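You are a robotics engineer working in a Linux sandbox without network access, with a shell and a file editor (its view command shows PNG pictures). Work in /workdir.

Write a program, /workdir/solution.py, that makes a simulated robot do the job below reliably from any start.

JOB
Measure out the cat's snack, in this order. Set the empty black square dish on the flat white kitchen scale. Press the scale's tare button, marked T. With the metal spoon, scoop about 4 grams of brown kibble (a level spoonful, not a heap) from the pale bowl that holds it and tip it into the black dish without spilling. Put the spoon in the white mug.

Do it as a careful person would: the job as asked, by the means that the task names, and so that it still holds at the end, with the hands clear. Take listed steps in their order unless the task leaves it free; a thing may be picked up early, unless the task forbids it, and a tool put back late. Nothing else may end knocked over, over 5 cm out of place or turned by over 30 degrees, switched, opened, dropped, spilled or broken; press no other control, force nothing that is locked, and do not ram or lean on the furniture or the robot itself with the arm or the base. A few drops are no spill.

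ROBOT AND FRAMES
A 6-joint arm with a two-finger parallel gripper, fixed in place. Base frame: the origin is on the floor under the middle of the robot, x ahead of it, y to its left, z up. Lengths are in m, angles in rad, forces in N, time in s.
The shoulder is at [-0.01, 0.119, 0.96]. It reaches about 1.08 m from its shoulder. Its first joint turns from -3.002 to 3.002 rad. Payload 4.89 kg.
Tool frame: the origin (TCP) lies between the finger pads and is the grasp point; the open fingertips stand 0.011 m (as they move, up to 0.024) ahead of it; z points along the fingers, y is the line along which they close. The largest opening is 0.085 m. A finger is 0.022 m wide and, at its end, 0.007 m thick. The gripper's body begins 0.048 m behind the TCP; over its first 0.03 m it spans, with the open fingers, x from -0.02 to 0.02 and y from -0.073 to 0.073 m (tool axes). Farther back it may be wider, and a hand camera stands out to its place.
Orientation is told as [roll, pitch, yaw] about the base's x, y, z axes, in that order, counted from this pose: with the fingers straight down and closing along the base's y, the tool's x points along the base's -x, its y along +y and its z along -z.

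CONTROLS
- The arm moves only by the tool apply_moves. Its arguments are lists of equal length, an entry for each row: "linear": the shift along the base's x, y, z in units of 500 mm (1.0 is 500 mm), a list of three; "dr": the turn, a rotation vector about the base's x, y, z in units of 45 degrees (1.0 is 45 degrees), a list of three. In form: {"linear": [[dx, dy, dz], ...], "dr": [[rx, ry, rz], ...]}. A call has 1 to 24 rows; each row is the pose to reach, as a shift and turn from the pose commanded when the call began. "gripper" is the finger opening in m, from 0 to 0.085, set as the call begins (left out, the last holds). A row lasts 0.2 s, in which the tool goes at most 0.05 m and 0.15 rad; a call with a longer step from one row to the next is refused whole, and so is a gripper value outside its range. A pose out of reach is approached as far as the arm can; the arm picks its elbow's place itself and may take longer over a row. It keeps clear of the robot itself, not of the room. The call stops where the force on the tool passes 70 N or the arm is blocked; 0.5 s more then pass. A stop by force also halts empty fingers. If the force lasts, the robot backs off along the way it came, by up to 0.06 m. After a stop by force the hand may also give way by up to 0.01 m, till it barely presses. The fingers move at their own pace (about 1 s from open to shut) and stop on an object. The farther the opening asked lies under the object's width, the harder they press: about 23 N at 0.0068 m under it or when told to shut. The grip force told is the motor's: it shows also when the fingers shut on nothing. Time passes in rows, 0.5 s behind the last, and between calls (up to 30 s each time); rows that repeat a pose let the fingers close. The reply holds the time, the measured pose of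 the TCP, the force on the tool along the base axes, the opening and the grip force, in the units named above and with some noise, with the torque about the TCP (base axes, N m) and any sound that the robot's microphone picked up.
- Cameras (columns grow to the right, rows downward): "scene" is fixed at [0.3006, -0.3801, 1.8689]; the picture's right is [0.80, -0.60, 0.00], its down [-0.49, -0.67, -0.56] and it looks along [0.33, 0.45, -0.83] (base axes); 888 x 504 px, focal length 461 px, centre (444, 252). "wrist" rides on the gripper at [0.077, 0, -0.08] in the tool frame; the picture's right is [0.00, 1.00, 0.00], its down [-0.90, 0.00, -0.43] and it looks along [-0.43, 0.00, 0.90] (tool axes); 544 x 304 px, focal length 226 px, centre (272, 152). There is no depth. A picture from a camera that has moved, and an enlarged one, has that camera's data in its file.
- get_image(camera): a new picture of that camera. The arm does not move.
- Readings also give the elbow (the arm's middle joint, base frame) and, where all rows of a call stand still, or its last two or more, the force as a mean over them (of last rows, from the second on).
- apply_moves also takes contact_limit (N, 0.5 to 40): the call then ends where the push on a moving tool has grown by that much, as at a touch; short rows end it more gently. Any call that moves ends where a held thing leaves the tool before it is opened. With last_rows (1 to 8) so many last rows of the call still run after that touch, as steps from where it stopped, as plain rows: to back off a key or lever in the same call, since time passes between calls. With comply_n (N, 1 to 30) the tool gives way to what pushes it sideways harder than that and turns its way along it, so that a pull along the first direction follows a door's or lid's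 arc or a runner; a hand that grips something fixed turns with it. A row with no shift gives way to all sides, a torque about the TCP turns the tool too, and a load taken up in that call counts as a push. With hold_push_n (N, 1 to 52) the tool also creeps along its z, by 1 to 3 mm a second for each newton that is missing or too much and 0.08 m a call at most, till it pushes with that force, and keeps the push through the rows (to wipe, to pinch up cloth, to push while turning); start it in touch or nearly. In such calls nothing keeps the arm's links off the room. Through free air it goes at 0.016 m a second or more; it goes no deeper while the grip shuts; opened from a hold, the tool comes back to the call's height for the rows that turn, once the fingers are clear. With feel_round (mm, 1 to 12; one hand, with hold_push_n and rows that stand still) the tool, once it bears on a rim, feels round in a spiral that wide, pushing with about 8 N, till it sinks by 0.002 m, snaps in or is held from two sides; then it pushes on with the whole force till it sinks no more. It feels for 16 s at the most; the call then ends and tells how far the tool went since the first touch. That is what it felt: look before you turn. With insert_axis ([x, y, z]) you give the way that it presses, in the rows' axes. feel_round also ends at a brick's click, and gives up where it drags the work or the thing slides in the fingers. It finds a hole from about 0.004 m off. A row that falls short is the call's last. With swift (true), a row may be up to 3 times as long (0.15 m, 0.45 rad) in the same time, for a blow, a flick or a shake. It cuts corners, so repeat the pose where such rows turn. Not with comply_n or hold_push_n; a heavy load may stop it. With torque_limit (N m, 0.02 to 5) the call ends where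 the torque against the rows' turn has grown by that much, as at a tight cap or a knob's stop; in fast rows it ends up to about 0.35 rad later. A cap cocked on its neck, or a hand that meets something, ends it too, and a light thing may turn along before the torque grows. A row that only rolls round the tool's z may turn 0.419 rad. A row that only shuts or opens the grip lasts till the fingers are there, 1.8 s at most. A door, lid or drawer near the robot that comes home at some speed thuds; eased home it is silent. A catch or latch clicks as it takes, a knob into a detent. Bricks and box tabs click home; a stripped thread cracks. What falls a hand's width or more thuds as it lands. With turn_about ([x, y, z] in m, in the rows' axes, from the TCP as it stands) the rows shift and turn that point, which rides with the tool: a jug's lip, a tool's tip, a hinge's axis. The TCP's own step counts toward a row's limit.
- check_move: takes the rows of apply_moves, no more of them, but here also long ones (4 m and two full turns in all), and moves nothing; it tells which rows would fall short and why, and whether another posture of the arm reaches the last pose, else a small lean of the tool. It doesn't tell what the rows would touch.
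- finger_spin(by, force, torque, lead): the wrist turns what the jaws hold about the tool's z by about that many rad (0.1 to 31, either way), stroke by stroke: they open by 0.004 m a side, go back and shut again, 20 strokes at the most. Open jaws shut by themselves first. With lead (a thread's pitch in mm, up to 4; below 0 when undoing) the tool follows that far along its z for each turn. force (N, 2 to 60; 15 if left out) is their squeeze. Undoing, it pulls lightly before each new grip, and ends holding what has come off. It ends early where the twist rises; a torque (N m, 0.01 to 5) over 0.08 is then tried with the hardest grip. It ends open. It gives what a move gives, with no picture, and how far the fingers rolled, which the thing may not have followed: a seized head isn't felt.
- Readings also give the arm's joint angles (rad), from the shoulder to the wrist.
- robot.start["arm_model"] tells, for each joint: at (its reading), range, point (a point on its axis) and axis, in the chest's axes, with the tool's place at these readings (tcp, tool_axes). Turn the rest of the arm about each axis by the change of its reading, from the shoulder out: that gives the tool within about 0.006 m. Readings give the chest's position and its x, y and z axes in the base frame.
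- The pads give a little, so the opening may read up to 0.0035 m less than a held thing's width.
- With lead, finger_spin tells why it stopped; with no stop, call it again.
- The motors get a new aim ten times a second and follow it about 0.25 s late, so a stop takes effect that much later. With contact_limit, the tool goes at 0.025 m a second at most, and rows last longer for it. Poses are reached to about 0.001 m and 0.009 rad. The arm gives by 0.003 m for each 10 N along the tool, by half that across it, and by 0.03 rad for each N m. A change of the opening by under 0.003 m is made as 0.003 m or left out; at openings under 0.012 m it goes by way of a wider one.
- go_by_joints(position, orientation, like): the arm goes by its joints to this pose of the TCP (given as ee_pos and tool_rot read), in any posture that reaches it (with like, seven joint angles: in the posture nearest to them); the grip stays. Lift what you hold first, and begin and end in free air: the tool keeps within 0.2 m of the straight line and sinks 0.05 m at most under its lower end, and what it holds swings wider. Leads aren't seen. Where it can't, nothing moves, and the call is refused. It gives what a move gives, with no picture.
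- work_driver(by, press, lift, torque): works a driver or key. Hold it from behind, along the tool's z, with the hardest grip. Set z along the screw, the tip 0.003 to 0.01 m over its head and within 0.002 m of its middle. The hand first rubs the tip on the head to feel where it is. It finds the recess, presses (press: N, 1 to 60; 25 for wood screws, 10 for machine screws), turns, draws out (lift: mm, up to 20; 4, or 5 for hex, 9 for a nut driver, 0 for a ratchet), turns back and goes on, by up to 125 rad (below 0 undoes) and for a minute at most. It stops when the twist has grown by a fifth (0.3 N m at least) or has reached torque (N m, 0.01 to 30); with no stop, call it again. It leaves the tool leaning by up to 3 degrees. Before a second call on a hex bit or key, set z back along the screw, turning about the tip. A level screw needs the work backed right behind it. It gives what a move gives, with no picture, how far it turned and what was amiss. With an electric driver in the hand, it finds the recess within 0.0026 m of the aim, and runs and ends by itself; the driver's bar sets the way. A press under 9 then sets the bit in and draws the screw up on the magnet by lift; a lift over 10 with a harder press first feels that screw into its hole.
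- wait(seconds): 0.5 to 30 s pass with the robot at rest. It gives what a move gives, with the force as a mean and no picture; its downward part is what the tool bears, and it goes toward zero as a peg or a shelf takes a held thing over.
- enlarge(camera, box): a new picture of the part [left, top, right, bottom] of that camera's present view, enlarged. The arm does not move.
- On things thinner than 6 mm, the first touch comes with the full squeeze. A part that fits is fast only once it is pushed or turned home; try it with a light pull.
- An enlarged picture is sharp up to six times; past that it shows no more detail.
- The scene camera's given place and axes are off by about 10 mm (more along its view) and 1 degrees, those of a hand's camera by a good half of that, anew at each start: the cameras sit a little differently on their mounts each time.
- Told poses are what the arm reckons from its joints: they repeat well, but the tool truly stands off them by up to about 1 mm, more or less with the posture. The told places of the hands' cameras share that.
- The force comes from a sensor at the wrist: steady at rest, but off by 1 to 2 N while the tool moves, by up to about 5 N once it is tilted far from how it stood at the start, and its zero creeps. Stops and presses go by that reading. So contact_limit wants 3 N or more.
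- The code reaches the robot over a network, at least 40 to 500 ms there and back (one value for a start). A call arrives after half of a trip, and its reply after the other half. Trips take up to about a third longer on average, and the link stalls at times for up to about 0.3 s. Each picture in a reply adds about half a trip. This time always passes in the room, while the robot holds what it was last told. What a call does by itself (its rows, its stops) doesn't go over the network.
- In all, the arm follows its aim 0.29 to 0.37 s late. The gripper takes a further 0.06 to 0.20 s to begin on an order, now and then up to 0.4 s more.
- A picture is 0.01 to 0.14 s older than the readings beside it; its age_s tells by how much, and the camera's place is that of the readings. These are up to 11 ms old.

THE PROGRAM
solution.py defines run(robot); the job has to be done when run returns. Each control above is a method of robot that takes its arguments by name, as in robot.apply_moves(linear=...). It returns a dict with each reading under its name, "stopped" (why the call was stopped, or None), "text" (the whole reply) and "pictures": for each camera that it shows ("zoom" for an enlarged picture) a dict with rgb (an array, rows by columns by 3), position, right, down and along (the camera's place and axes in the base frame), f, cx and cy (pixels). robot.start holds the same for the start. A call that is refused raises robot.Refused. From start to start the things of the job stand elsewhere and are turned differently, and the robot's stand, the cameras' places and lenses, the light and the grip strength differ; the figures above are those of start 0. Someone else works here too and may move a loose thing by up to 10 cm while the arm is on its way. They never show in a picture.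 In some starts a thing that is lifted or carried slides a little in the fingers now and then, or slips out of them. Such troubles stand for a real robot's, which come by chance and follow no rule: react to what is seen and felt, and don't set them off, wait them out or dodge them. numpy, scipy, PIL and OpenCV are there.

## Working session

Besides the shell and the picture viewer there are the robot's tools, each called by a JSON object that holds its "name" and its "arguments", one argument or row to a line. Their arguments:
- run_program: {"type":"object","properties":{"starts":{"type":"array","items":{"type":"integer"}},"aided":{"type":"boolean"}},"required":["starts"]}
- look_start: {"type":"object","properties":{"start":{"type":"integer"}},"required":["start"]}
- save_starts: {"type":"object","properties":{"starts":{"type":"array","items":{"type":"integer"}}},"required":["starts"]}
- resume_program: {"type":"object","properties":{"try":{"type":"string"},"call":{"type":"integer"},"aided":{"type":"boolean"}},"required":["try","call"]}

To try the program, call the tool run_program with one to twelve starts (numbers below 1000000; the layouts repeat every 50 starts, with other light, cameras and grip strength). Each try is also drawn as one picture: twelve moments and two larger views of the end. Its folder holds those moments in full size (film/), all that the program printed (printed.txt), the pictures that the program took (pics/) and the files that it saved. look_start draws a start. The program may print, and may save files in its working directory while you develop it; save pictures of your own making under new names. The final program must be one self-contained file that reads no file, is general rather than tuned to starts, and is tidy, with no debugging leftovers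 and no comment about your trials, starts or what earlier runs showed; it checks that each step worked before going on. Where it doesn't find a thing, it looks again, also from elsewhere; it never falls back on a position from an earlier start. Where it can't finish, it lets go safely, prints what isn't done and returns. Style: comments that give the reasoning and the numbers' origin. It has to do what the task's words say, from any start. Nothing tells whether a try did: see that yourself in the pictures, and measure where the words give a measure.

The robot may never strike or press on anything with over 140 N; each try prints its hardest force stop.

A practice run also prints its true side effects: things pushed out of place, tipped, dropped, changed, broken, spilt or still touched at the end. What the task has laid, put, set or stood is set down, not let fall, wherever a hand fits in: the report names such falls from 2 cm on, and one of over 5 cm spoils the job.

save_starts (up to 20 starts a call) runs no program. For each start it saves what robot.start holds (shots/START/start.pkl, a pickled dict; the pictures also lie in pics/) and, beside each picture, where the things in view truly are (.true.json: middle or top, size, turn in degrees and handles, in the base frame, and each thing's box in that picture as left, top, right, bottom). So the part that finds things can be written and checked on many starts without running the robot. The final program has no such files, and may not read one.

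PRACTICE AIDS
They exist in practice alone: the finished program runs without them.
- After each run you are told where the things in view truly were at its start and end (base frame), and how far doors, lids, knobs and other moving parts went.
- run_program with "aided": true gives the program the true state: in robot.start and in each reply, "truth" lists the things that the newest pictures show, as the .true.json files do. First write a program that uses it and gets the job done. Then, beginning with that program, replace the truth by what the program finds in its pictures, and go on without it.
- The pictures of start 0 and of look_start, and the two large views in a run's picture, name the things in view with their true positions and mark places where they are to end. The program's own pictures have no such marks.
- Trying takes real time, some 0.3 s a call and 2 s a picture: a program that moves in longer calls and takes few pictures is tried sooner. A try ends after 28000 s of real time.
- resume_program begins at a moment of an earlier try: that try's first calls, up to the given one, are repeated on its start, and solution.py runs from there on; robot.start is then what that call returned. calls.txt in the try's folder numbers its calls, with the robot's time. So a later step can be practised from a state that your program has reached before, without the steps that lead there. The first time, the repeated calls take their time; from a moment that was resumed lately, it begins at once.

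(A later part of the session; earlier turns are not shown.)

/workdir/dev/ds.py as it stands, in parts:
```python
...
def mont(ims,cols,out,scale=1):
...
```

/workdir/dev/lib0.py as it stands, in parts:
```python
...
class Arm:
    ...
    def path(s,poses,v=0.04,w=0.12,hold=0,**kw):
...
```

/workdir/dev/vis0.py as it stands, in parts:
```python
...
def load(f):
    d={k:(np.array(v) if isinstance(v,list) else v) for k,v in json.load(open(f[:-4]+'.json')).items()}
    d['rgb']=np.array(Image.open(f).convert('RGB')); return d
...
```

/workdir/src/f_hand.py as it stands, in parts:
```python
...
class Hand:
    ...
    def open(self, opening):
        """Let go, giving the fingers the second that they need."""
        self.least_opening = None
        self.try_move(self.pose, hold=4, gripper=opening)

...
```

```bash
cd /workdir && cat src/b_view.py src/c_scale.py src/d_things.py
```

```text
# ---------------------------------------------------------------------------------------
# Pictures

def told_axes(picture):
    return np.column_stack([picture["right"], picture["down"], picture["along"]])


class View:
    """A picture with its camera's geometry.

    `mount` corrects the told camera pose: a shift and a rotation vector in the camera's
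    own axes.
    """

    def __init__(self, picture, mount):
        told = told_axes(picture)
        self.picture = picture
        self.origin = np.asarray(picture["position"]) + told @ mount[:3]
        self.axes = told @ Rotation.from_rotvec(mount[3:]).as_matrix()
        self.f = picture["f"]
        self.centre = np.array([picture["cx"], picture["cy"]]) - 0.5
        self.rgb = np.asarray(picture["rgb"], np.float32)
        self.clear = np.ones(self.rgb.shape[:2], np.uint8)

    def hide(self, points):
        """Count what lies behind the hull of these points as out of sight."""
        hull = cv2.convexHull(np.round(self.pixels(points)).astype(np.int32))
        cv2.fillConvexPoly(self.clear, hull, 0)

    def pixels(self, points):
        local = (np.asarray(points) - self.origin) @ self.axes
        return self.centre + self.f * local[..., :2] / np.maximum(local[..., 2:], 0.005)

    def on_plane(self, pixels, z):
        """Where the rays through these pixels meet the level plane at height z."""
        slopes = (np.asarray(pixels) - self.centre) / self.f
        rays = np.concatenate([slopes, np.ones_like(slopes[..., :1])], -1) @ self.axes.T
        return self.origin + rays * ((z - self.origin[2]) / rays[..., 2])[..., None]

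    def colours(self, points):
        """The colours at a 2-D array of points, and which of the points are in sight."""
        uv = self.pixels(points).astype(np.float32)
        rgb = cv2.remap(self.rgb, uv, None, cv2.INTER_LINEAR, borderMode=cv2.BORDER_REPLICATE)
        return rgb, cv2.remap(self.clear, uv, None, cv2.INTER_NEAREST) > 0

    def pixel_size(self, point):
        return float(np.linalg.norm(point - self.origin)) / self.f

    def in_frame(self, origin, axes):
        """The same picture, for points that are given in another frame."""
        other = copy.copy(self)
        other.origin, other.axes = (self.origin - origin) @ axes, axes.T @ self.axes
        return other


def level_grid(centre, half, step):
    """Points of a level square about the centre: rows run along x, columns along y."""
    n = int(round(half / step))
    offsets = np.arange(-n, n + 1) * step
    return np.stack(np.broadcast_arrays(centre[0] + offsets[:, None],
                                        centre[1] + offsets[None, :], centre[2]), -1)


def grey(rgb):
    return rgb.mean(-1)


# Colour features are logarithms, so that exposure and colour cast only add a constant,
# which drops out of every comparison between a thing and what surrounds it. The added
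# 10 grey levels keep the grain of dark parts small.

def brightness(rgb):
    return np.log(grey(rgb) + 10)


def warmth(rgb):
    """Red over blue: about 0 for steel and china, 0.4 for the wood, over 1 for kibble."""
    return np.log(rgb[..., 0] + 10) - np.log(rgb[..., 2] + 10)


def greenness(rgb):
    """About 0.13 for the scale's display, and near 0 for wood and for white."""
    logs = np.log(rgb + 10)
    return logs[..., 1] - (logs[..., 0] + logs[..., 2]) / 2


# A found thing: the middle of its foot, its heading, and the share of its visible
# outline that the picture bears out.
Found = namedtuple("Found", "at heading score")


class Outline:
    """A thing's outline seen from above, to be fitted to the edges in a picture.

    `rings` are (inset, height) pairs: the outline, drawn in by so much, at that height;
    the first is the rim. `feature` is a colour feature that rises by at least `step`
    along the normals.
    """

    def __init__(self, points, normals, rings, feature, step):
        flat = np.zeros(len(points))
        self.normals = np.column_stack([normals, flat])
        self.rings = np.array([np.column_stack([points - inset * normals, flat + height])
                               for inset, height in rings])
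        self.feature, self.step = feature, step

    def search(self, view, centre, half, headings=(0.0,), count=6):
        """Fits at the likeliest places within `half` of the centre, the best first.

        The rim is slid over a level picture of the feature's slopes. The slopes are
        capped, so that many faint edges that agree outvote a single strong one.
        """
        cell, rim = 0.002, self.rings[0]
        margin = int(np.linalg.norm(rim[:, :2], axis=1).max() / cell) + 2
        grid = level_grid(centre + rim[:, 2].mean() * UP, half + margin * cell, cell)
        rgb, seen = view.colours(grid)
        slopes = np.array([3 * ndimage.gaussian_filter(self.feature(rgb), 1.2, order=order)
                           for order in ((1, 0), (0, 1))]) * seen
        slopes /= np.maximum(np.hypot(*slopes), self.step)
        votes = []
        for heading in headings:
            kernels = np.zeros((2 * margin + 1, 2 * margin + 1, 2), np.float32)
            cells = np.round((rim @ turned(heading).T)[:, :2] / cell).astype(int) + margin
            np.add.at(kernels, tuple(cells.T), (self.normals @ turned(heading).T)[:, :2])
            votes.append(sum(cv2.filter2D(slopes[i], -1, kernels[..., i]) for i in (0, 1)))
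        votes = np.array(votes)[:, margin:-margin, margin:-margin]
        best = votes.max(0)
        peaks = np.argwhere(best == ndimage.maximum_filter(best, 9))
        fits = [self.fit(view, np.append(grid[row + margin, column + margin, :2], centre[2]),
                         headings[votes[:, row, column].argmax()])
                for row, column in peaks[np.argsort(-best[tuple(peaks.T)])[:count]]]
        return sorted(fits, key=lambda found: -found.score)

    def silhouette(self, view, at, heading):
        """Points and normals of the outline, each on the ring that shows outermost."""
        normals = self.normals @ turned(heading).T
        rings = at + self.rings @ turned(heading).T
        outermost = outward_slope(view, rings, normals).argmax(0)
        return rings[outermost, np.arange(len(normals))], normals

    def edges(self, view, at, heading, reach):
        """For each point of the silhouette: the offset of the sharpest rise within reach,
        whether that rise is high enough, and whether the point is in sight."""
        points, normals = self.silhouette(view, at, heading)
        blur = max(view.pixel_size(at), reach / 8)
        offsets = np.arange(-reach - 3 * blur, reach + 3 * blur, blur / 4)
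        rgb, seen = view.colours(points[:, None] + normals[:, None] * offsets[:, None])
        # Scaled so that a sharp step gives its own height.
        rise = 10 * ndimage.gaussian_filter1d(self.feature(rgb), 4, order=1, mode="nearest")
        rise[:, np.abs(offsets) > reach] = -np.inf
        # A logarithm rises fastest on an edge's dark side, so the plain colours place it.
        change = ndimage.gaussian_filter1d(rgb, 4, axis=1, order=1, mode="nearest")
        near = np.abs(offsets - offsets[rise.argmax(1), None]) <= 1.5 * blur
        steepest = (np.linalg.norm(change, axis=-1) * near).argmax(1)
        return (points, normals, offsets[steepest], rise.max(1) > self.step,
                seen[:, np.abs(offsets) < min(reach, 0.003)].all(1))

    def fit(self, view, at, heading, reaches=(0.006, 0.004, 0.003), lifted=False):
        """Pull the outline onto the picture's edges, looking less far each round.

        For a `lifted` thing the height is fitted, by its size, in place of the heading.
        """
        at = np.array(at, float)
        for reach in reaches:
            points, normals, offsets, sharp, seen = self.edges(view, at, heading, reach)
            use = sharp & seen
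            if use.sum() < 0.3 * len(use):
                return Found(at, heading, 0.0)
            third = (outward_slope(view, points, normals) if lifted
                     else np.cross(points - at, normals)[:, 2])
            design = np.column_stack([normals[:, :2], third])[use]
            change = robust_solution(design, offsets[use], reach / 5)
            at += change * (1, 1, lifted)
            heading += 0.0 if lifted else change[2]
        _, _, offsets, sharp, seen = self.edges(view, at, heading, 0.004)
        near = np.abs(offsets) < 0.001 + view.pixel_size(at)
        return Found(at, heading, (sharp & seen & near).sum() / max(seen.sum(), 0.6 * len(seen)))

    def contrast(self, view, found, inset, drop=0.0):
        """Brightness and warmth inside the rim, less those 8 mm outside the silhouette."""
        points, normals = self.silhouette(view, found.at, found.heading)
        inside = found.at + self.rings[0] @ turned(found.heading).T - inset * normals - drop * UP
        rgb, seen = view.colours(np.array([inside, points + 0.008 * normals]))
        inner, outer = rgb[:, seen.all(0) | ~seen.all(0).any()]
        return brightness(inner) - brightness(outer), warmth(inner) - warmth(outer)


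def outward_slope(view, points, normals):
    """How far the rays to these points run along the normals for each metre of descent."""
    rays = points - view.origin
    return (rays * normals).sum(-1) / -rays[..., 2]


def robust_solution(design, values, scale, prior=1e-6):
    """Least squares in which values off by much more than `scale` hardly count."""
    solution = np.zeros(design.shape[1])
    for width in (8, 4, 2, 1, 1, 1):
        weights = 1 / (1 + ((design @ solution - values) / (width * scale)) ** 2) ** 2
        weighted = design.T * weights
        solution = np.linalg.solve(weighted @ design + prior * np.eye(len(solution)),
                                   weighted @ values)
    return solution


def rounded_box(half_x, half_y, radius, spacing):
    """Points and outward normals round a box with rounded corners (or round a circle)."""
    points, normals = [], []
    for quarter in range(4):
        out, along = level(quarter * np.pi / 2)[:2], level((quarter + 1) * np.pi / 2)[:2]
        depth, half = (half_x, half_y) if quarter % 2 == 0 else (half_y, half_x)
        count = int(2 * (half - radius) / spacing)
        for share in (np.arange(count) + 0.5) / max(count, 1):
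            points.append(out * depth + along * (half - radius) * (2 * share - 1))
            normals.append(out)
        count = int(radius * np.pi / 2 / spacing)
        for share in (np.arange(count) + 0.5) / max(count, 1):
            normal = level((quarter + share) * np.pi / 2)[:2]
            points.append(out * (depth - radius) + along * (half - radius) + normal * radius)
            normals.append(normal)
    return np.array(points), np.array(normals)


# ---------------------------------------------------------------------------------------
# The scale. Its frame: origin in the middle of the display, x toward the pan, y to the left.

SCALE_HEIGHT = 0.018
DISPLAY_HALF = np.array([0.012, 0.030])
BUTTON_AT, BUTTON_RADIUS, BUTTON_HEIGHT = np.array([0.0, -0.055, 0.0]), 0.008, 0.003
PAN_AT = np.array([0.104, 0.0, 0.0])
BODY_AT, BODY_HALF = np.array([0.086, 0.0, 0.0]), np.array([0.11, 0.085])
DISPLAY = Outline(*rounded_box(*DISPLAY_HALF, 0.0, 0.002), [(0.0, 0.0)], brightness, 0.06)


def find_scale(view, centre, half):
    """The display near this point: a green box with the black button in line with it."""
    step = 0.001
    grid = level_grid(centre, half, step)
    rgb, seen = view.colours(grid)
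    green = cv2.GaussianBlur(greenness(rgb), (0, 0), 1.5)
    green -= ndimage.uniform_filter(green, 90)
    mask = cv2.morphologyEx(((green > 0.04) & seen).astype(np.uint8), cv2.MORPH_CLOSE,
                            np.ones((9, 9), np.uint8))
    best = None
    for contour in cv2.findContours(mask, cv2.RETR_EXTERNAL, cv2.CHAIN_APPROX_NONE)[0]:
        # Swapped, the contour's points are (row, column), which is (x, y).
        middle, sides, angle = cv2.minAreaRect(np.ascontiguousarray(contour[..., ::-1]))
        if not (0.016 < min(sides) * step < 0.034 and 0.046 < max(sides) * step < 0.075):
            continue
        at = grid[0, 0] + np.array([*middle, 0.0]) * step
        across = angle * DEG + (np.pi / 2 if sides[0] > sides[1] else 0.0)
        for heading in (across, across + np.pi):
            if button_shows(view, at, heading):
                found = DISPLAY.fit(view, at, wrapped(heading), (0.004, 0.003, 0.002))
                if best is None or found.score > best.score:
                    best = found
    return best if best is not None and best.score > 0.4 else None


def button_shows(view, at, heading):
    """Whether a dark spot on a bright top lies where this scale's button would be."""
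    rgb, seen = view.colours(level_grid(at + turned(heading) @ BUTTON_AT, 0.014, 0.001))
    top = np.percentile(grey(rgb), 75)
    dark = grey(rgb) < 0.5 * top
    display = grey(view.colours(level_grid(at, 0.012, 0.001))[0])
    return (seen.mean() > 0.6 and 0.06 < dark.mean() < 0.4 and dark[7:-7, 7:-7].mean() > 0.25
            and top > np.percentile(display, 75))


def solve_mount(sightings):
    """The camera's true seat and the display's pose, from (view, found) pairs.

    The display's edges, carried back from every picture, must fall on one box. Turning
    the hand shows the camera's sideways error, tilting it the error along the tool.
    Returns the mount, the scale and the worst picture's median misfit.
    """
    marks = []
    for view, found in sightings:
        points, normals, offsets, sharp, seen = DISPLAY.edges(view, found.at, found.heading, 0.0018)
        use = sharp & seen
        marks.append((view.picture, view.pixels(points + normals * offsets[:, None])[use], use))

    def misfits(x):
        result = []
        for picture, pixels, use in marks:
            local = (View(picture, x[:6]).on_plane(pixels, x[8]) - x[6:9]) @ turned(x[9])
            normals = DISPLAY.normals[use]
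            result.append((local * normals).sum(1) - np.abs(normals[:, :2]) @ x[10:])
        return result

    first = sightings[0][1]
    # The weak pull of the mount toward zero only matters if too few views are left.
    x = least_squares(lambda x: np.concatenate(misfits(x) + [0.05 * x[:6]]),
                      np.r_[np.zeros(6), first.at, first.heading, DISPLAY_HALF],
                      x_scale=0.001, loss="soft_l1", f_scale=0.0004).x
    worst = max(np.median(np.abs(misfit)) for misfit in misfits(x))
    return x[:6], Found(x[6:9], x[9], first.score), worst


# The display's bold digits, each stretched to fill 7 by 9 cells.
DIGITS = np.array([[[cell == "#" for cell in glyph] for glyph in row.split()] for row in """
..###.. ...##.. .#####. ..####. ...###. .###### ..####. ####### .#####. .#####.
.##.##. #####.. ###.### .##.### ...###. .##.... .##.### ....### ###.### ###.##.
##...## ...##.. .....## .....## ..####. .##.... ##..... ....##. ##...## ##...##
##...## ...##.. ....### ....##. .##.##. .#####. ######. ...##.. .##.##. ##...##
##...## ...##.. ...###. ..####. .#..##. .##.### ####### ...##.. .#####. #######
##...## ...##.. ..###.. ....### ##..##. .....## ##...## ..##... ##...## .######
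##...## ...##.. .##.... ##...## ####### .#...## ##...## ..##... ##...## .....##
.##.##. ..###.. ###.... ###.### ....##. ###.### .##.### ..##... ###.### ###.##.
..###.. ####### ####### .#####. ....##. .####.. .#####. .###... .#####. .####..
""".strip().splitlines()], np.float32).transpose(1, 0, 2)


def read_grams(view, scale):
    """The whole grams on the display, or None if it cannot be read."""
    down, right = np.arange(-0.0112, 0.0113, 0.0002), np.arange(-0.028, 0.0281, 0.0002)
    face = np.stack(np.broadcast_arrays(-down[:, None], -right[None, :], 0.0), -1)
    rgb, seen = view.colours(scale.at + face @ turned(scale.heading).T)
    shade = cv2.GaussianBlur(grey(rgb), (0, 0), 1)
    ink = shade < np.percentile(shade, [3, 60]).mean()
    labels, _ = ndimage.label(ink)
    boxes = sorted((box for box in ndimage.find_objects(labels) if ink[box].sum() > 100),
                   key=lambda box: box[1].start)
    if not seen.all() or len(boxes) < 2:
        return None
    text = ""
    for box in boxes[:-1]:                       # the last sign is the unit, "g"
        height, width = ink[box].shape
        if height < 30:
            text += "-"
            continue
        # A digit is 0.7 as wide as it is high; blur can join two of them.
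        for part in np.array_split(ink[box], max(round(width / height / 0.75), 1), axis=1):
            glyph = cv2.resize(part.astype(np.float32), (7, 9), interpolation=cv2.INTER_AREA)
            likeness = [np.corrcoef(glyph.ravel(), digit.ravel())[0, 1] for digit in DIGITS]
            if not max(likeness) > 0.6:
                return None
            text += str(np.argmax(likeness))
    return int(text) if text.removeprefix("-").isdigit() else None


# ---------------------------------------------------------------------------------------
# The loose things

DISH_HALF, DISH_HEIGHT = 0.050, 0.044
DISH_REACH = 0.064              # from its middle to a corner
BOWL_RADIUS, BOWL_HEIGHT = 0.0653, 0.043
MUG_RADIUS, MUG_WALL, MUG_HEIGHT, MUG_FLOOR = 0.039, 0.0035, 0.096, 0.013

# The spoon's frame: origin under its tip as it lies, x from the handle to the tip.
SPOON_LENGTH, HANDLE_THICKNESS = 0.179, 0.003
CUP_HALF, CUP_HEIGHT = np.array([0.0275, 0.0175]), 0.008

PIECE_RADIUS = 0.0038
OVERHANG = 0.016                # how far a load can stand out past the cup's rim
PIECE_GRAMS = 0.43              # the scale's reading over the count of pieces in the dish


def cup_rim():
    """Points and normals of the cup's elliptic rim, but for the stretch at the handle."""
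    angles = np.linspace(-155 * DEG, 155 * DEG, 44)
    circle = np.column_stack([np.cos(angles), np.sin(angles)])
    normals = circle / CUP_HALF
    return (circle - (1, 0)) * CUP_HALF, normals / np.linalg.norm(normals, axis=1)[:, None]


def spoon_outline():
    """About its middle: the cup's rim, the handle (7 mm wide, growing to 14) and its end."""
    points, normals = (list(part) for part in cup_rim())
    heights = [CUP_HEIGHT] * len(points)
    for share in np.linspace(0.05, 0.95, 28):
        x = -2 * CUP_HALF[0] - share * (SPOON_LENGTH - 2 * CUP_HALF[0])
        for side in (1, -1):
            points.append((x, side * 0.0035 * (1 + share)))
            normals.append((0.0, side))
    for y in (-0.003, 0.0, 0.003):
        points.append((-SPOON_LENGTH, y))
        normals.append((-1.0, 0.0))
    heights += [HANDLE_THICKNESS] * (len(points) - len(heights))
    return Outline(np.array(points) + (SPOON_LENGTH / 2, 0.0), np.array(normals),
                   [(0.0, np.array(heights))], warmth, 0.07)


def mug_outline():
    """The mug's rim is a bright ring: its inner edge, and its outer edge facing in."""
    points, normals = rounded_box(MUG_RADIUS, MUG_RADIUS, MUG_RADIUS, 0.004)
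    return Outline(np.vstack([points - MUG_WALL * normals, points]), np.vstack([normals, -normals]),
                   [(0.0, MUG_HEIGHT)], brightness, 0.08)


# Colour tests, each set about half way between the thing's own contrast and none.

def is_black(outline, view, found):
    return np.median(outline.contrast(view, found, 0.012)[0]) < -0.7


def holds_kibble(outline, view, found):
    floor = [outline.contrast(view, found, inset, drop=0.032)[1] for inset in (0.03, 0.04, 0.05)]
    return np.percentile(np.concatenate(floor), 85) > 0.35


def is_steel(outline, view, found):
    brighter, warmer = outline.contrast(view, found, 0.003)
    return np.median(warmer) < -0.12 and abs(np.median(brighter)) < 0.7


def is_white(outline, view, found):
    rim = view.colours((found.at + outline.rings[0])[None])[0]
    return np.median(brightness(rim)) > np.median(brightness(view.rgb))


# `least_score` is low where part of the outline never shows: the dish's foot in its own
# shadow, the mug's rim in front of its own white wall.
Thing = namedtuple("Thing", "name outline headings least_score colour_test")

DISH = Thing("dish", Outline(*rounded_box(DISH_HALF, DISH_HALF, 0.018, 0.004),
                             [(0.0, DISH_HEIGHT), (0.002, 0.004)], brightness, 0.2),
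             tuple(np.arange(0, 90, 6) * DEG), 0.55, is_black)
BOWL = Thing("bowl", Outline(*rounded_box(BOWL_RADIUS, BOWL_RADIUS, BOWL_RADIUS, 0.004),
                             [(0.0, BOWL_HEIGHT), (0.0053, 0.026), (0.009, 0.0155), (0.013, 0.01)],
                             lambda rgb: warmth(rgb) - brightness(rgb), 0.12),
             (0.0,), 0.55, holds_kibble)
SPOON = Thing("spoon", spoon_outline(), tuple(np.arange(0, 360, 4) * DEG), 0.7, is_steel)
MUG = Thing("mug", mug_outline(), (0.0,), 0.48, is_white)
CUP = Outline(*cup_rim(), [(0.0, CUP_HEIGHT)], warmth, 0.07)

# A spoon held over the bowl hides the kibble; then the outline alone has to convince.
BOWL_PAST_SPOON = BOWL._replace(least_score=0.75, colour_test=lambda *_: True)


def spot(thing, view, centre, half):
    """The thing, if the picture shows it within `half` of the centre and near enough."""
    for found in thing.outline.search(view, centre, half, thing.headings):
        rim = found.at + thing.outline.rings[0, 0, 2] * UP
        # Past 2.3 mm to a pixel, any streak passes for an edge.
        if (found.score >= thing.least_score and view.pixel_size(rim) < 0.0023
                and thing.colour_test(thing.outline, view, found)):
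            return found
    return None


def count_pieces(view):
    """The pieces of kibble on the held spoon, from a picture given in the spoon's frame.

    What is brown is covered with discs of a piece's size, those along its free edge
    first, so that pieces which lie on top of others count too.
    """
    radius = 10
    grid = level_grid(np.array([-0.015, 0.0, 0.012]), 0.038,
                      PIECE_RADIUS / radius)
    rgb, seen = view.colours(grid)
    in_cup, in_reach = (np.linalg.norm((grid[..., :2] + (CUP_HALF[0], 0)) / (CUP_HALF + margin),
                                       axis=-1) < 1 for margin in (-0.001, OVERHANG))
    seen |= in_cup
    warm = warmth(cv2.GaussianBlur(rgb, (0, 0), 0.8))
    # Wood in shadow is up to 0.6 warmer than the steel, the darkest pieces 1.0.
    load = seen & in_reach & (warm > np.percentile(warm[in_cup], 30) + 0.78)

    def share(mask, inner, outer):
        distance = np.hypot(*np.mgrid[-13:14, -13:14]) / radius
        ring = ((distance >= inner) & (distance <= outer)).astype(np.float32)
        return cv2.filter2D(mask.astype(np.float32), -1, ring / ring.sum())

    bare = seen & ~load
    outside, free_edge = share(bare, 0.0, 0.9), share(bare, 1.05, 1.25)
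    rows, columns = np.indices(load.shape)
    count = 0
    while True:
        gain = share(load, 0.0, 1.0)
        merit = np.where((outside < 0.12) & (gain > 0.14), gain + free_edge - 3 * outside, -np.inf)
        row, column = np.unravel_index(merit.argmax(), merit.shape)
        if merit[row, column] == -np.inf:
            return count
        load &= np.hypot(rows - row, columns - column) > 1.1 * radius
        count += 1
```

```bash
cd /workdir && cat dev/trace.py build.sh dev/ed.py; tail -30 runs/021_start1/trace.txt; cat runs/021_start1/printed.txt
```

```text
# ---- development tracing (not part of the final program)
import pickle as _pk, traceback as _tb
_LOG = []
_T = [0.0]
def _short(x):
    if isinstance(x, Found): return "(%.4f %.4f %.4f h%.1f s%.2f)" % (*x.at, x.heading / DEG, x.score)
    if isinstance(x, np.ndarray): return str(x.round(4).tolist())
    return str(x)
_run0, _note0, _count0, _meas0 = run, Hand._note, count_pieces, HeldSpoon.measure
_F = open("trace.txt", "w")
def _p(*a): print("%6.1f" % _T[0], *a, file=_F, flush=True)
def _note1(self, reply):
    _T[0] = reply["t"]
    if reply.get("stopped"): _p("   stop:", reply["stopped"][:90].replace("the force on the tool changed by as much as was asked; the commanded po", "touch"), np.round(reply["ee_pos"], 4), np.round(reply["contact_force"], 1))
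    _note0(self, reply)
Hand._note = _note1
def _count1(v):
    n = _count0(v); _LOG.append(dict(tag="count", n=n, views=[dict(v.__dict__, rgb=None)])); _N.append(n); return n
_N = []
count_pieces = _count1
def _meas1(self):
    ok = _meas0(self); _p("seat err %.1f slide" % (1e3 * (self.height_error or 0)), (1e3 * self.slide).round(1), "open %.4f" % self.hand.opening, ok)
    _LOG.append(dict(tag="seat", view=dict(self.own(_V[0]).__dict__, rgb=None), err=self.height_error)); return ok
_V = [None]; _view0 = Hand._view
def _view1(self, *a): _V[0] = _view0(self, *a); return _V[0]
Hand._view = _view1
HeldSpoon.measure = _meas1
_mouth0, _M = Job.mug_mouth, []
def _mouth1(view, mug):
    m = _mouth0(view, mug); _M.append(m); _LOG.append(dict(tag="mouth", view=dict(view.__dict__, rgb=None)))
    if len(_M) % 2 == 0: _p("mouth change", [round(float(np.mean(np.abs(m - _M[-2]) > t)), 3) for t in (0.1, 0.2, 0.3)])
    return m
Job.mug_mouth = staticmethod(_mouth1)
def _wrap(cls, name):
    f = getattr(cls, name)
    def g(self, *a, **k):
        r = f(self, *a, **k)
        if name == "spot": _LOG.append(dict(tag="spot", thing=a[0].name, view=dict(a[1].__dict__, rgb=None), guess=a[2], half=a[3], found=r and tuple(r)))
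        _p(name, *[x.name if isinstance(x, Thing) else _short(x) for x in a if isinstance(x, (Thing, float))], "->", _short(r))
        if name == "get_bearings": _p(self.hand.mount.round(4), _short(self.scale), {k: [_short(x) for x in v] for k, v in self.last_seen.items()})
        if name == "shut_on": _p("  opening", self.opening, self.at)
        return r
    setattr(cls, name, g)
for _n in ("spot", "confirm", "read_display", "scale_stands", "get_bearings"): _wrap(Kitchen, _n)
for _n in ("regrip", "scoop", "tare", "put_spoon_in_mug", "free_hand"): _wrap(Job, _n)
_wrap(Hand, "shut_on")
def run(robot):
    try: _run0(robot)
    finally:
        print("counts", _N); _pk.dump(_LOG, open("log.pkl", "wb"))
#!/bin/sh
cd /workdir
cat src/a_head.py src/b_view.py src/c_scale.py src/d_things.py src/f_hand.py src/g_job.py > solution.py
for f in "$@"; do cat dev/$f.py >> solution.py; done
python -m py_compile solution.py && rm -rf __pycache__ && wc -l solution.py
def sub(f,a,b,c=1):
    p='/workdir/'+(f if '/' in f else 'src/'+f)
    s=open(p).read(); assert a in s,(f,a); open(p,'w').write(s.replace(a,b,c))
 114.6 seat err 0.8 slide [ 0.5 -0.4  0. ] open 0.0094 True
 122.9 spot bowl 0.13 -> (0.5924 0.0817 0.9099 h0.0 s1.00)
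 122.9 seat err 0.8 slide [ 0.7 -0.3  0.3] open 0.0094 True
 127.0    stop: stopped in row 7: touchs [0.5929 0.0723 0.9785] [0.5 0.1 0.8]
 133.0 shut_on 0.005 0.013 -> True
 133.0   opening 0.009 [0.5922 0.0736 0.9654]
 133.0 seat err 1.4 slide [-0.4  0.1  0. ] open 0.0090 True
 134.8 regrip -> None
 136.7 spot bowl 0.13 -> (0.5924 0.0818 0.9099 h-0.0 s1.00)
 136.7 seat err 1.4 slide [-0.3  0.1 -0.2] open 0.0090 True
 146.0 scoop 0.012 -> 6
 151.1 spot bowl 0.13 -> (0.5922 0.0815 0.9099 h-0.0 s1.00)
 151.1 seat err 1.4 slide [-0.3  0.2 -0.3] open 0.0090 True
 160.4 scoop 0.0070465116279069765 -> 8
 165.4 spot dish 0.13 -> (0.6190 -0.3106 0.9279 h0.2 s1.00)
 165.4 seat err 1.4 slide [-0.3  0.2 -0.3] open 0.0090 False
 172.6 read_display -> 4
 176.7 spot bowl 0.13 -> (0.5925 0.0815 0.9099 h0.0 s1.00)
 176.7 seat err 1.4 slide [-0.2  0.3 -0.4] open 0.0090 True
 180.6    stop: stopped in row 7: touchs [0.5926 0.0729 0.9654] [0.8 0.  1.1]
 187.1 shut_on 0.005 0.013 -> True
 187.1   opening 0.0109 [0.5925 0.1054 0.9651]
 187.1 seat err 1.0 slide [0.  0.8 0. ] open 0.0109 True
 188.8 regrip -> None
 190.7 spot bowl 0.13 -> (0.5924 0.0815 0.9099 h-0.0 s1.00)
 190.7 seat err 1.0 slide [-0.2  0.6 -0.3] open 0.0109 True
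 196.1 seat err 1.0 slide [-0.2  0.6  0.2] open 0.0109 True
 200.3    stop: stopped in row 12: the arm was blocked; the commanded pose is now the measured one [0.7836 0.3576 1.1113] [ 0.3  0.8 -0.3]
 208.7    stop: stopped in row 8: touchs [0.542  0.3506 0.9359] [-1.3 -0.3  0.9]
 211.8 free_hand -> None
Looking again: the dish is not where it was.
Stopping: the arm was stopped on its way.
Not done: putting the spoon in the mug. The scale last showed 4 g.
counts [6, 8]
```

```bash
cd /workdir && for s in 2 3; do echo == $s; grep -n -A3 -B3 "blocked\|short\|reach" runs/021_start$s/trace.txt | tail -20; done; echo == 7; cat runs/021_start7/trace.txt; cat runs/021_start7/printed.txt; tail -22 runs/021_start1/calls.txt
```

```text
== 2
47- 175.0 spot bowl 0.13 -> (0.6192 0.0198 0.9107 h0.0 s1.00)
48- 175.0 seat err -0.5 slide [-0.3  0.2  1.5] open 0.0108 True
49- 180.7 seat err -0.5 slide [-1.9  0.2 -3.1] open 0.0108 True
50: 185.2    stop: stopped in row 12: the arm was blocked; the commanded pose is now the measured one [0.8366 0.3568 1.1128] [ 1.  -0.9 -1.6]
51- 197.8    stop: stopped in row 10: touch [0.6461 0.3322 0.9368] [ 1.3  0.5 -0.8]
52- 201.0 free_hand -> None
== 3
110- 359.4 spot bowl 0.13 -> (0.5259 0.0299 0.9106 h-0.0 s0.90)
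111- 359.4 seat err -0.2 slide [-1.3 -0.3  1.1] open 0.0108 True
112- 365.0 seat err -0.2 slide [-0.9 -0.3  0.2] open 0.0108 True
113: 369.4    stop: stopped in row 12: the arm was blocked; the commanded pose is now the measured one [0.7867 0.3063 1.1088] [-0.1  0.3 -0.1]
114- 378.6    stop: stopped in row 8: touchs [0.572  0.1755 0.9368] [-1.4  0.7  0.4]
115- 381.9 free_hand -> None
== 7
  27.0 get_bearings -> None
  27.0 [-0.0037 -0.0025  0.0014  0.0078  0.0055 -0.0098] (0.5639 -0.3109 0.9286 h0.1 s0.79) {'dish': ['[0.5908, -0.138, 0.9106]', '[0.5908, -0.1351, 0.9106]'], 'bowl': ['[0.6058, 0.0346, 0.9106]'], 'spoon': ['[0.6708, 0.3914, 0.9106]'], 'mug': ['[0.8232, 0.2894, 0.9106]']}
  33.7 spot dish 0.15 -> (0.5916 -0.1368 0.9106 h43.6 s1.00)
  36.5 spot bowl 0.15 -> (0.6072 0.0345 0.9106 h0.0 s1.00)
  40.3 confirm dish -> (0.5922 -0.1375 0.9106 h43.6 s1.00)
  45.5 shut_on 0.0012 0.008 -> True
  45.5   opening 0.0028 [ 0.5588 -0.1028  0.949 ]
  50.9 scale_stands -> True
  53.3    stop: stopped in row 8: touchs [ 0.6195 -0.3104  0.9668] [0.9 0.3 0.8]
  61.0 scale_stands -> True
  63.3 spot dish 0.15 -> (0.6665 -0.3094 0.9286 h0.3 s1.00)
  65.6 scale_stands -> True
  65.6 read_display -> 35
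  70.1 scale_stands -> True
  73.2    stop: stopped in row 11: touch [ 0.5644 -0.3659  0.9529] [0.2 0.  3. ]
  76.6 scale_stands -> True
  76.6 read_display -> 0
  76.6 tare -> None
  80.1 spot bowl 0.15 -> (0.6071 0.0345 0.9106 h-0.0 s1.00)
  83.6 spot mug 0.15 -> (0.8247 0.2900 0.9106 h-0.0 s0.72)
  86.0 spot spoon 0.15 -> (0.6719 0.3914 0.9106 h53.0 s0.85)
  94.5 confirm spoon -> (0.6723 0.3906 0.9106 h53.0 s0.85)
  97.6    stop: stopped in row 6: touchs [0.6781 0.3981 0.9358] [-0.2  0.   0.7]
  99.5 shut_on 0.005 0.013 -> True
  99.5   opening 0.0093 [0.6781 0.398  0.9361]
  99.5 seat err 1.2 slide [0.5 0.5 0. ] open 0.0093 True
 109.8 spot bowl 0.13 -> (0.6076 0.0347 0.9106 h0.0 s0.96)
 109.8 seat err 1.2 slide [-3.   0.3 -1.5] open 0.0087 True
 113.8    stop: stopped in row 7: touchs [0.6073 0.022  0.9806] [ 1.1 -0.2  1.1]
 119.3 shut_on 0.005 0.013 -> True
 119.3   opening 0.0087 [0.6079 0.0266 0.965 ]
 119.3 seat err 1.5 slide [-3.5  0.4  0. ] open 0.0087 True
 121.2 regrip -> None
 123.0 spot bowl 0.13 -> (0.6076 0.0347 0.9106 h0.0 s0.95)
 123.0 seat err 1.5 slide [-3.5  0.3  0.2] open 0.0087 True
 132.1 scoop 0.012 -> 7
 137.0 spot bowl 0.13 -> (0.6073 0.0347 0.9106 h-0.0 s0.94)
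 137.0 seat err 1.5 slide [-3.5  0.3  0.3] open 0.0087 True
 146.2 scoop 0.008546511627906976 -> 9
 150.9 spot dish 0.13 -> (0.6673 -0.3088 0.9286 h0.3 s1.00)
 150.9 seat err 1.5 slide [-13.    1.1  26.1] open 0.0087 False
 158.2 read_display -> None
Looking again: the display cannot be read past the spoon.
Stopping: the arm was stopped on its way.
Not done: measuring out 4 g of kibble; putting the spoon in the mug. The scale last showed None g.
counts [7, 9]
105 172.7 s enlarge
106 176.7 s apply_moves
107 176.8 s get_image
108 177.0 s enlarge
109 178.7 s apply_moves
110 180.6 s apply_moves
111 182.8 s apply_moves
112 184.5 s apply_moves
113 187.1 s apply_moves
114 187.2 s enlarge
115 188.8 s apply_moves
116 190.7 s apply_moves
117 190.8 s get_image
118 191.0 s enlarge
119 196.1 s apply_moves
120 196.2 s enlarge
121 200.3 s apply_moves
122 204.9 s apply_moves
123 206.4 s apply_moves
124 208.7 s apply_moves
125 210.5 s apply_moves
126 211.8 s apply_moves
```

View /workdir/runs/021_start7/film.png

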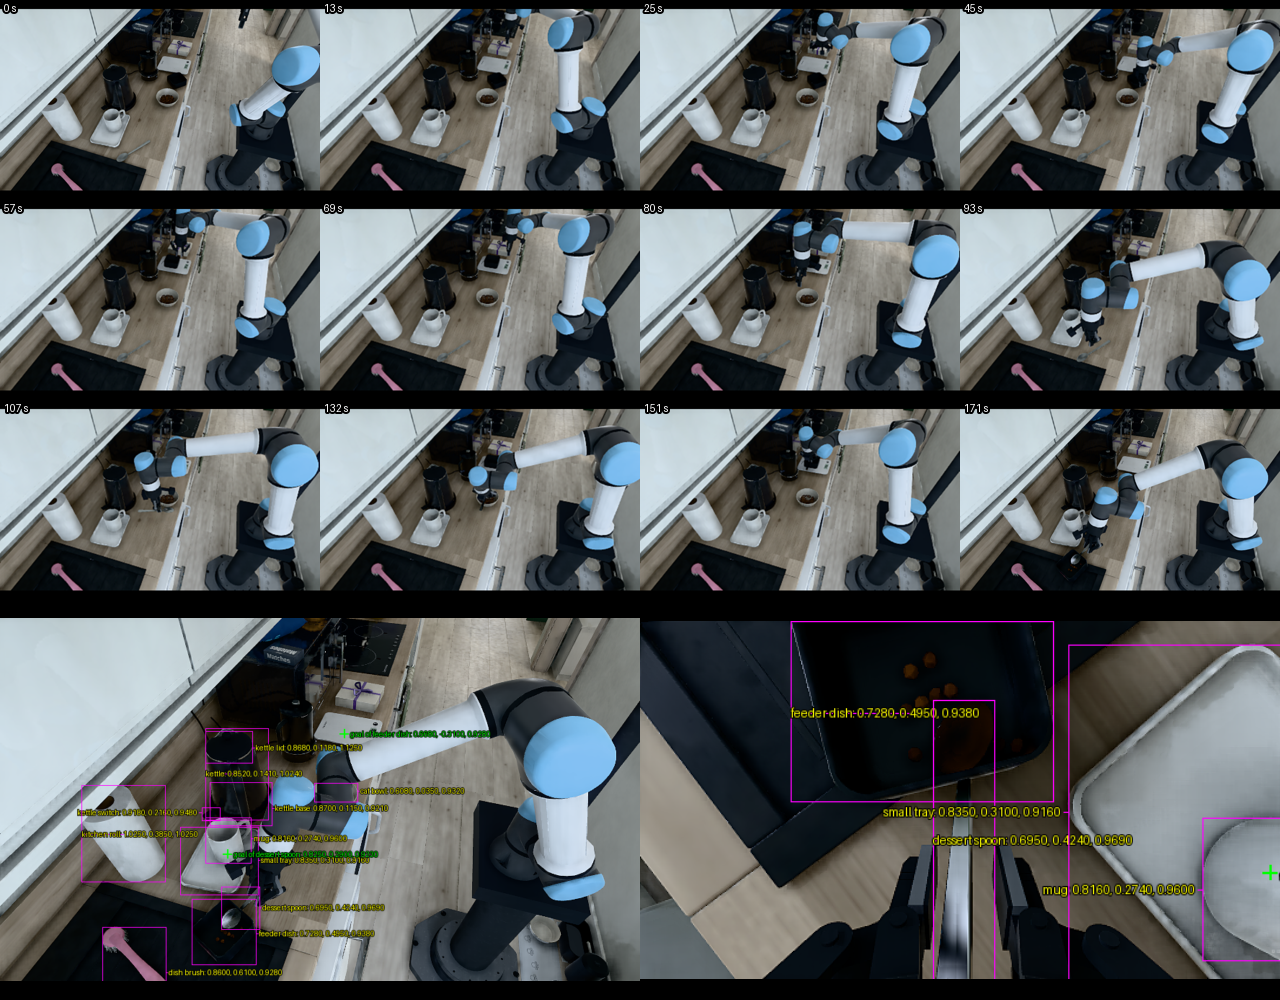

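```bash
cd /workdir && ls runs/021_start7/pics | tail -12; ls runs/021_start1/film; cat dev/ds.py | head -80
```

```text
105_wrist.json
105_wrist.png
106_zoom.json
106_zoom.png
111_zoom.json
111_zoom.png
114_wrist.json
114_wrist.png
115_zoom.json
115_zoom.png
118_zoom.json
118_zoom.png
00_0s.png
01_20s.png
02_32s.png
03_56s.png
04_69s.png
05_90s.png
06_103s.png
07_123s.png
08_140s.png
09_170s.png
10_189s.png
11_212s.png
import pickle,glob,numpy as np,cv2,sys,os
G={}
def load_src(parts):
    src=''.join(open('/workdir/src/'+p).read() for p in parts)
    exec(compile(src,'src','exec'),G); return G
def datasets():
    out={}
    for f in sorted(glob.glob('/workdir/runs/01[34]_start*/data.pkl')):
        out[int(f.split('start')[1].split('/')[0])]=pickle.load(open(f,'rb'))
    return dict(sorted(out.items()))
def truth(e,name):
    for t in e['truth']:
        if t['name']==name: return t
def mont(ims,cols,out,scale=1):
    h=max(i.shape[0] for i in ims); w=max(i.shape[1] for i in ims)
    rows=(len(ims)+cols-1)//cols
    M=np.zeros((rows*h,cols*w,3),np.uint8)
    for k,i in enumerate(ims):
        if i.ndim==2: i=np.dstack([i]*3)
        M[k//cols*h:k//cols*h+i.shape[0],k%cols*w:k%cols*w+i.shape[1]]=np.clip(i,0,255)
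    if scale!=1: M=cv2.resize(M,None,fx=scale,fy=scale,interpolation=cv2.INTER_AREA if scale<1 else cv2.INTER_CUBIC)
    cv2.imwrite('/workdir/view/'+out+'.png',M[...,::-1])
class FakeHand:
    def __init__(s,e): s.at=e['at']; s.axes=e['axes']; s.opening=e['opening']; s.held_points=None
def view(e,mount):
    return G['View'](e['pic'],mount,G['Hand'].blockers(FakeHand(e)))
def unview(d):
    v=G['View'].__new__(G['View']); v.__dict__.update(d); v.rgb=np.asarray(d['picture']['rgb'],np.float32); return v
def draw(v,O=None,f=None,gamma=0.75):
    im=(255*(v.rgb/255)**gamma).copy()
    cv2.drawContours(im,cv2.findContours(1-v.clear,cv2.RETR_LIST,cv2.CHAIN_APPROX_NONE)[0],-1,(255,0,0),1)
    if f is not None:
        for p in v.pixels(O.silhouette(v,f[0],f[1])[0]): cv2.circle(im,(int(round(p[0])),int(round(p[1]))),1,(0,255,0),-1)
    return im
ALL=['a_head.py','b_view.py','c_scale.py','d_things.py','f_hand.py','g_job.py']
```

View /workdir/runs/021_start1/film.png

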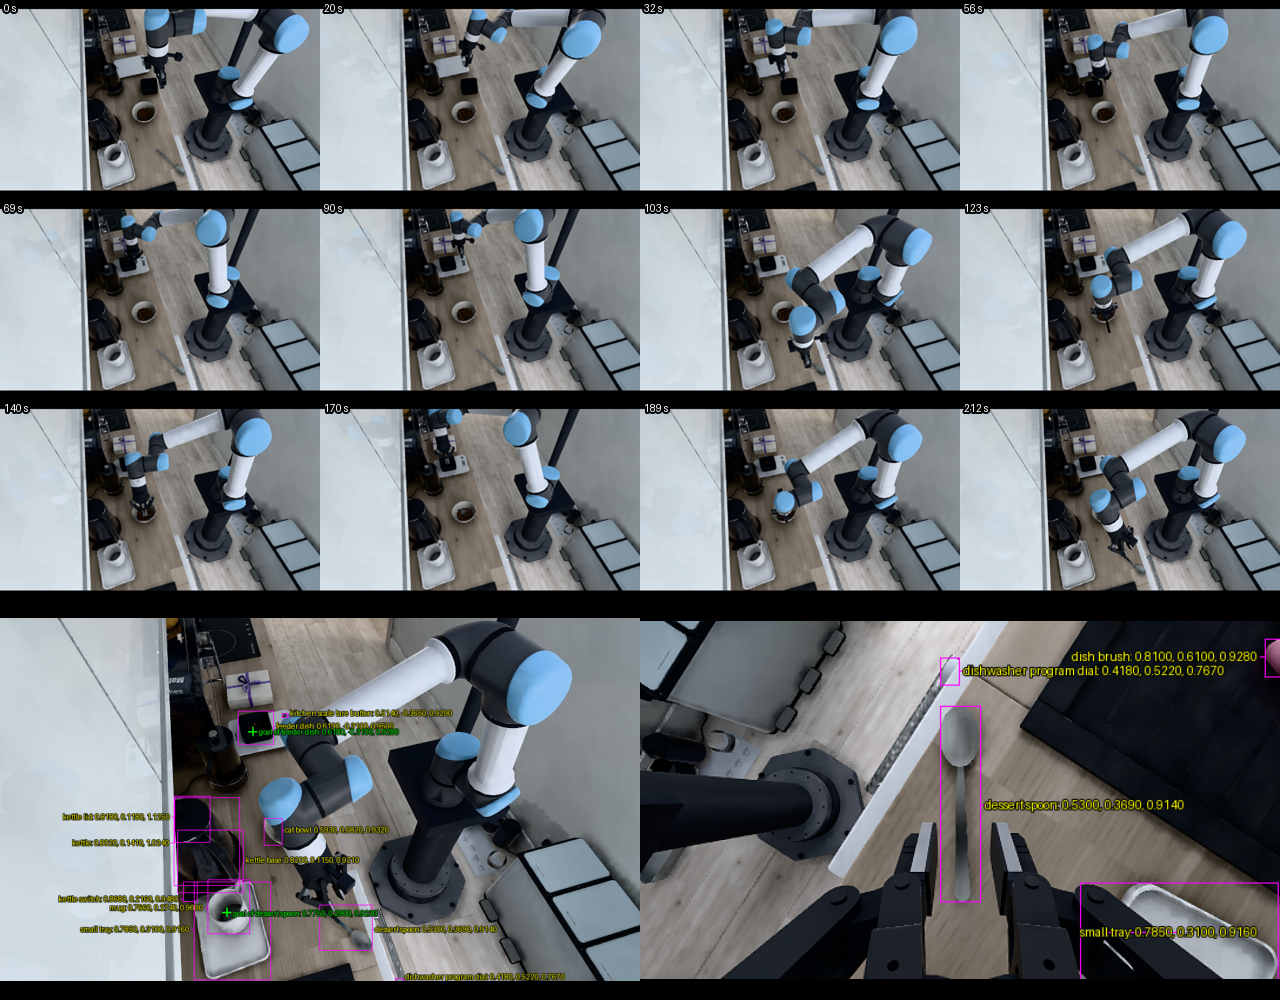

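```bash
cd /workdir && ls shots | head -40; python - <<'E'
import pickle,numpy as np
s=pickle.load(open('shots/0/start.pkl','rb')) if __import__('os').path.exists('shots/0/start.pkl') else pickle.load(open(sorted(__import__('glob').glob('shots/*/start.pkl'))[0],'rb'))
print(s['arm_model']); print(s['ee_pos'],s['joint angles'])
E
```

```text
0
1
10
11
12
13
14
15
16
17
18
19
2
20
21
22
23
24
25
26
27
28
29
3
4
5
6
7
8
9
{'at': [0.53512, -0.08482, 0.0, 1.35891, 1.27496, 1.5694, 0.53634], 'range': [[-2.96706, 2.96706], [-1.65806, 1.95477], [0.0, 0.0], [0.03491, 2.86234], [-1.15192, 4.76475], [-2.96706, 2.96706], [-3.05433, 3.05433]], 'point': [[0.06, 0.0, 0.0], [-0.0104, 0.1187, 0.0], [-0.0104, 0.1187, 0.0], [0.0255, -0.0123, 0.4235], [0.3479, 0.1788, 0.5381], [0.2832, 0.2881, 0.5381], [0.3692, 0.3392, 0.4381]], 'axis': [[0.0, 0.0, 1.0], [-0.5099, 0.8602, 0.0], [0.0, 0.0, 0.0], [-0.5099, 0.8602, 0.0], [0.5099, -0.8602, 0.0], [-0.8602, -0.5099, -0.0009], [0.0, 0.0017, -1.0]], 'slides': [False, False, False, False, False, False, False], 'tcp': [0.3692, 0.3395, 0.2961], 'tool_axes': [[-1.0, 0.0013, 0.0], [0.0013, 1.0, 0.0017], [0.0, 0.0017, -1.0]]}
[0.3692, 0.3394, 1.2563] [0.536, -0.086, 0.0, 1.36, 1.276, 1.569, 0.536]
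```

```bash
cd /workdir && python - <<'E'
import sys; sys.path.insert(0,'dev')
from ds import *
import cv2
fs=['111_zoom','114_wrist','115_zoom','118_zoom']
mont([cv2.imread(f'runs/021_start7/pics/{f}.png')[...,::-1] for f in fs],2,'a')
E
```

```text
(no output)
```

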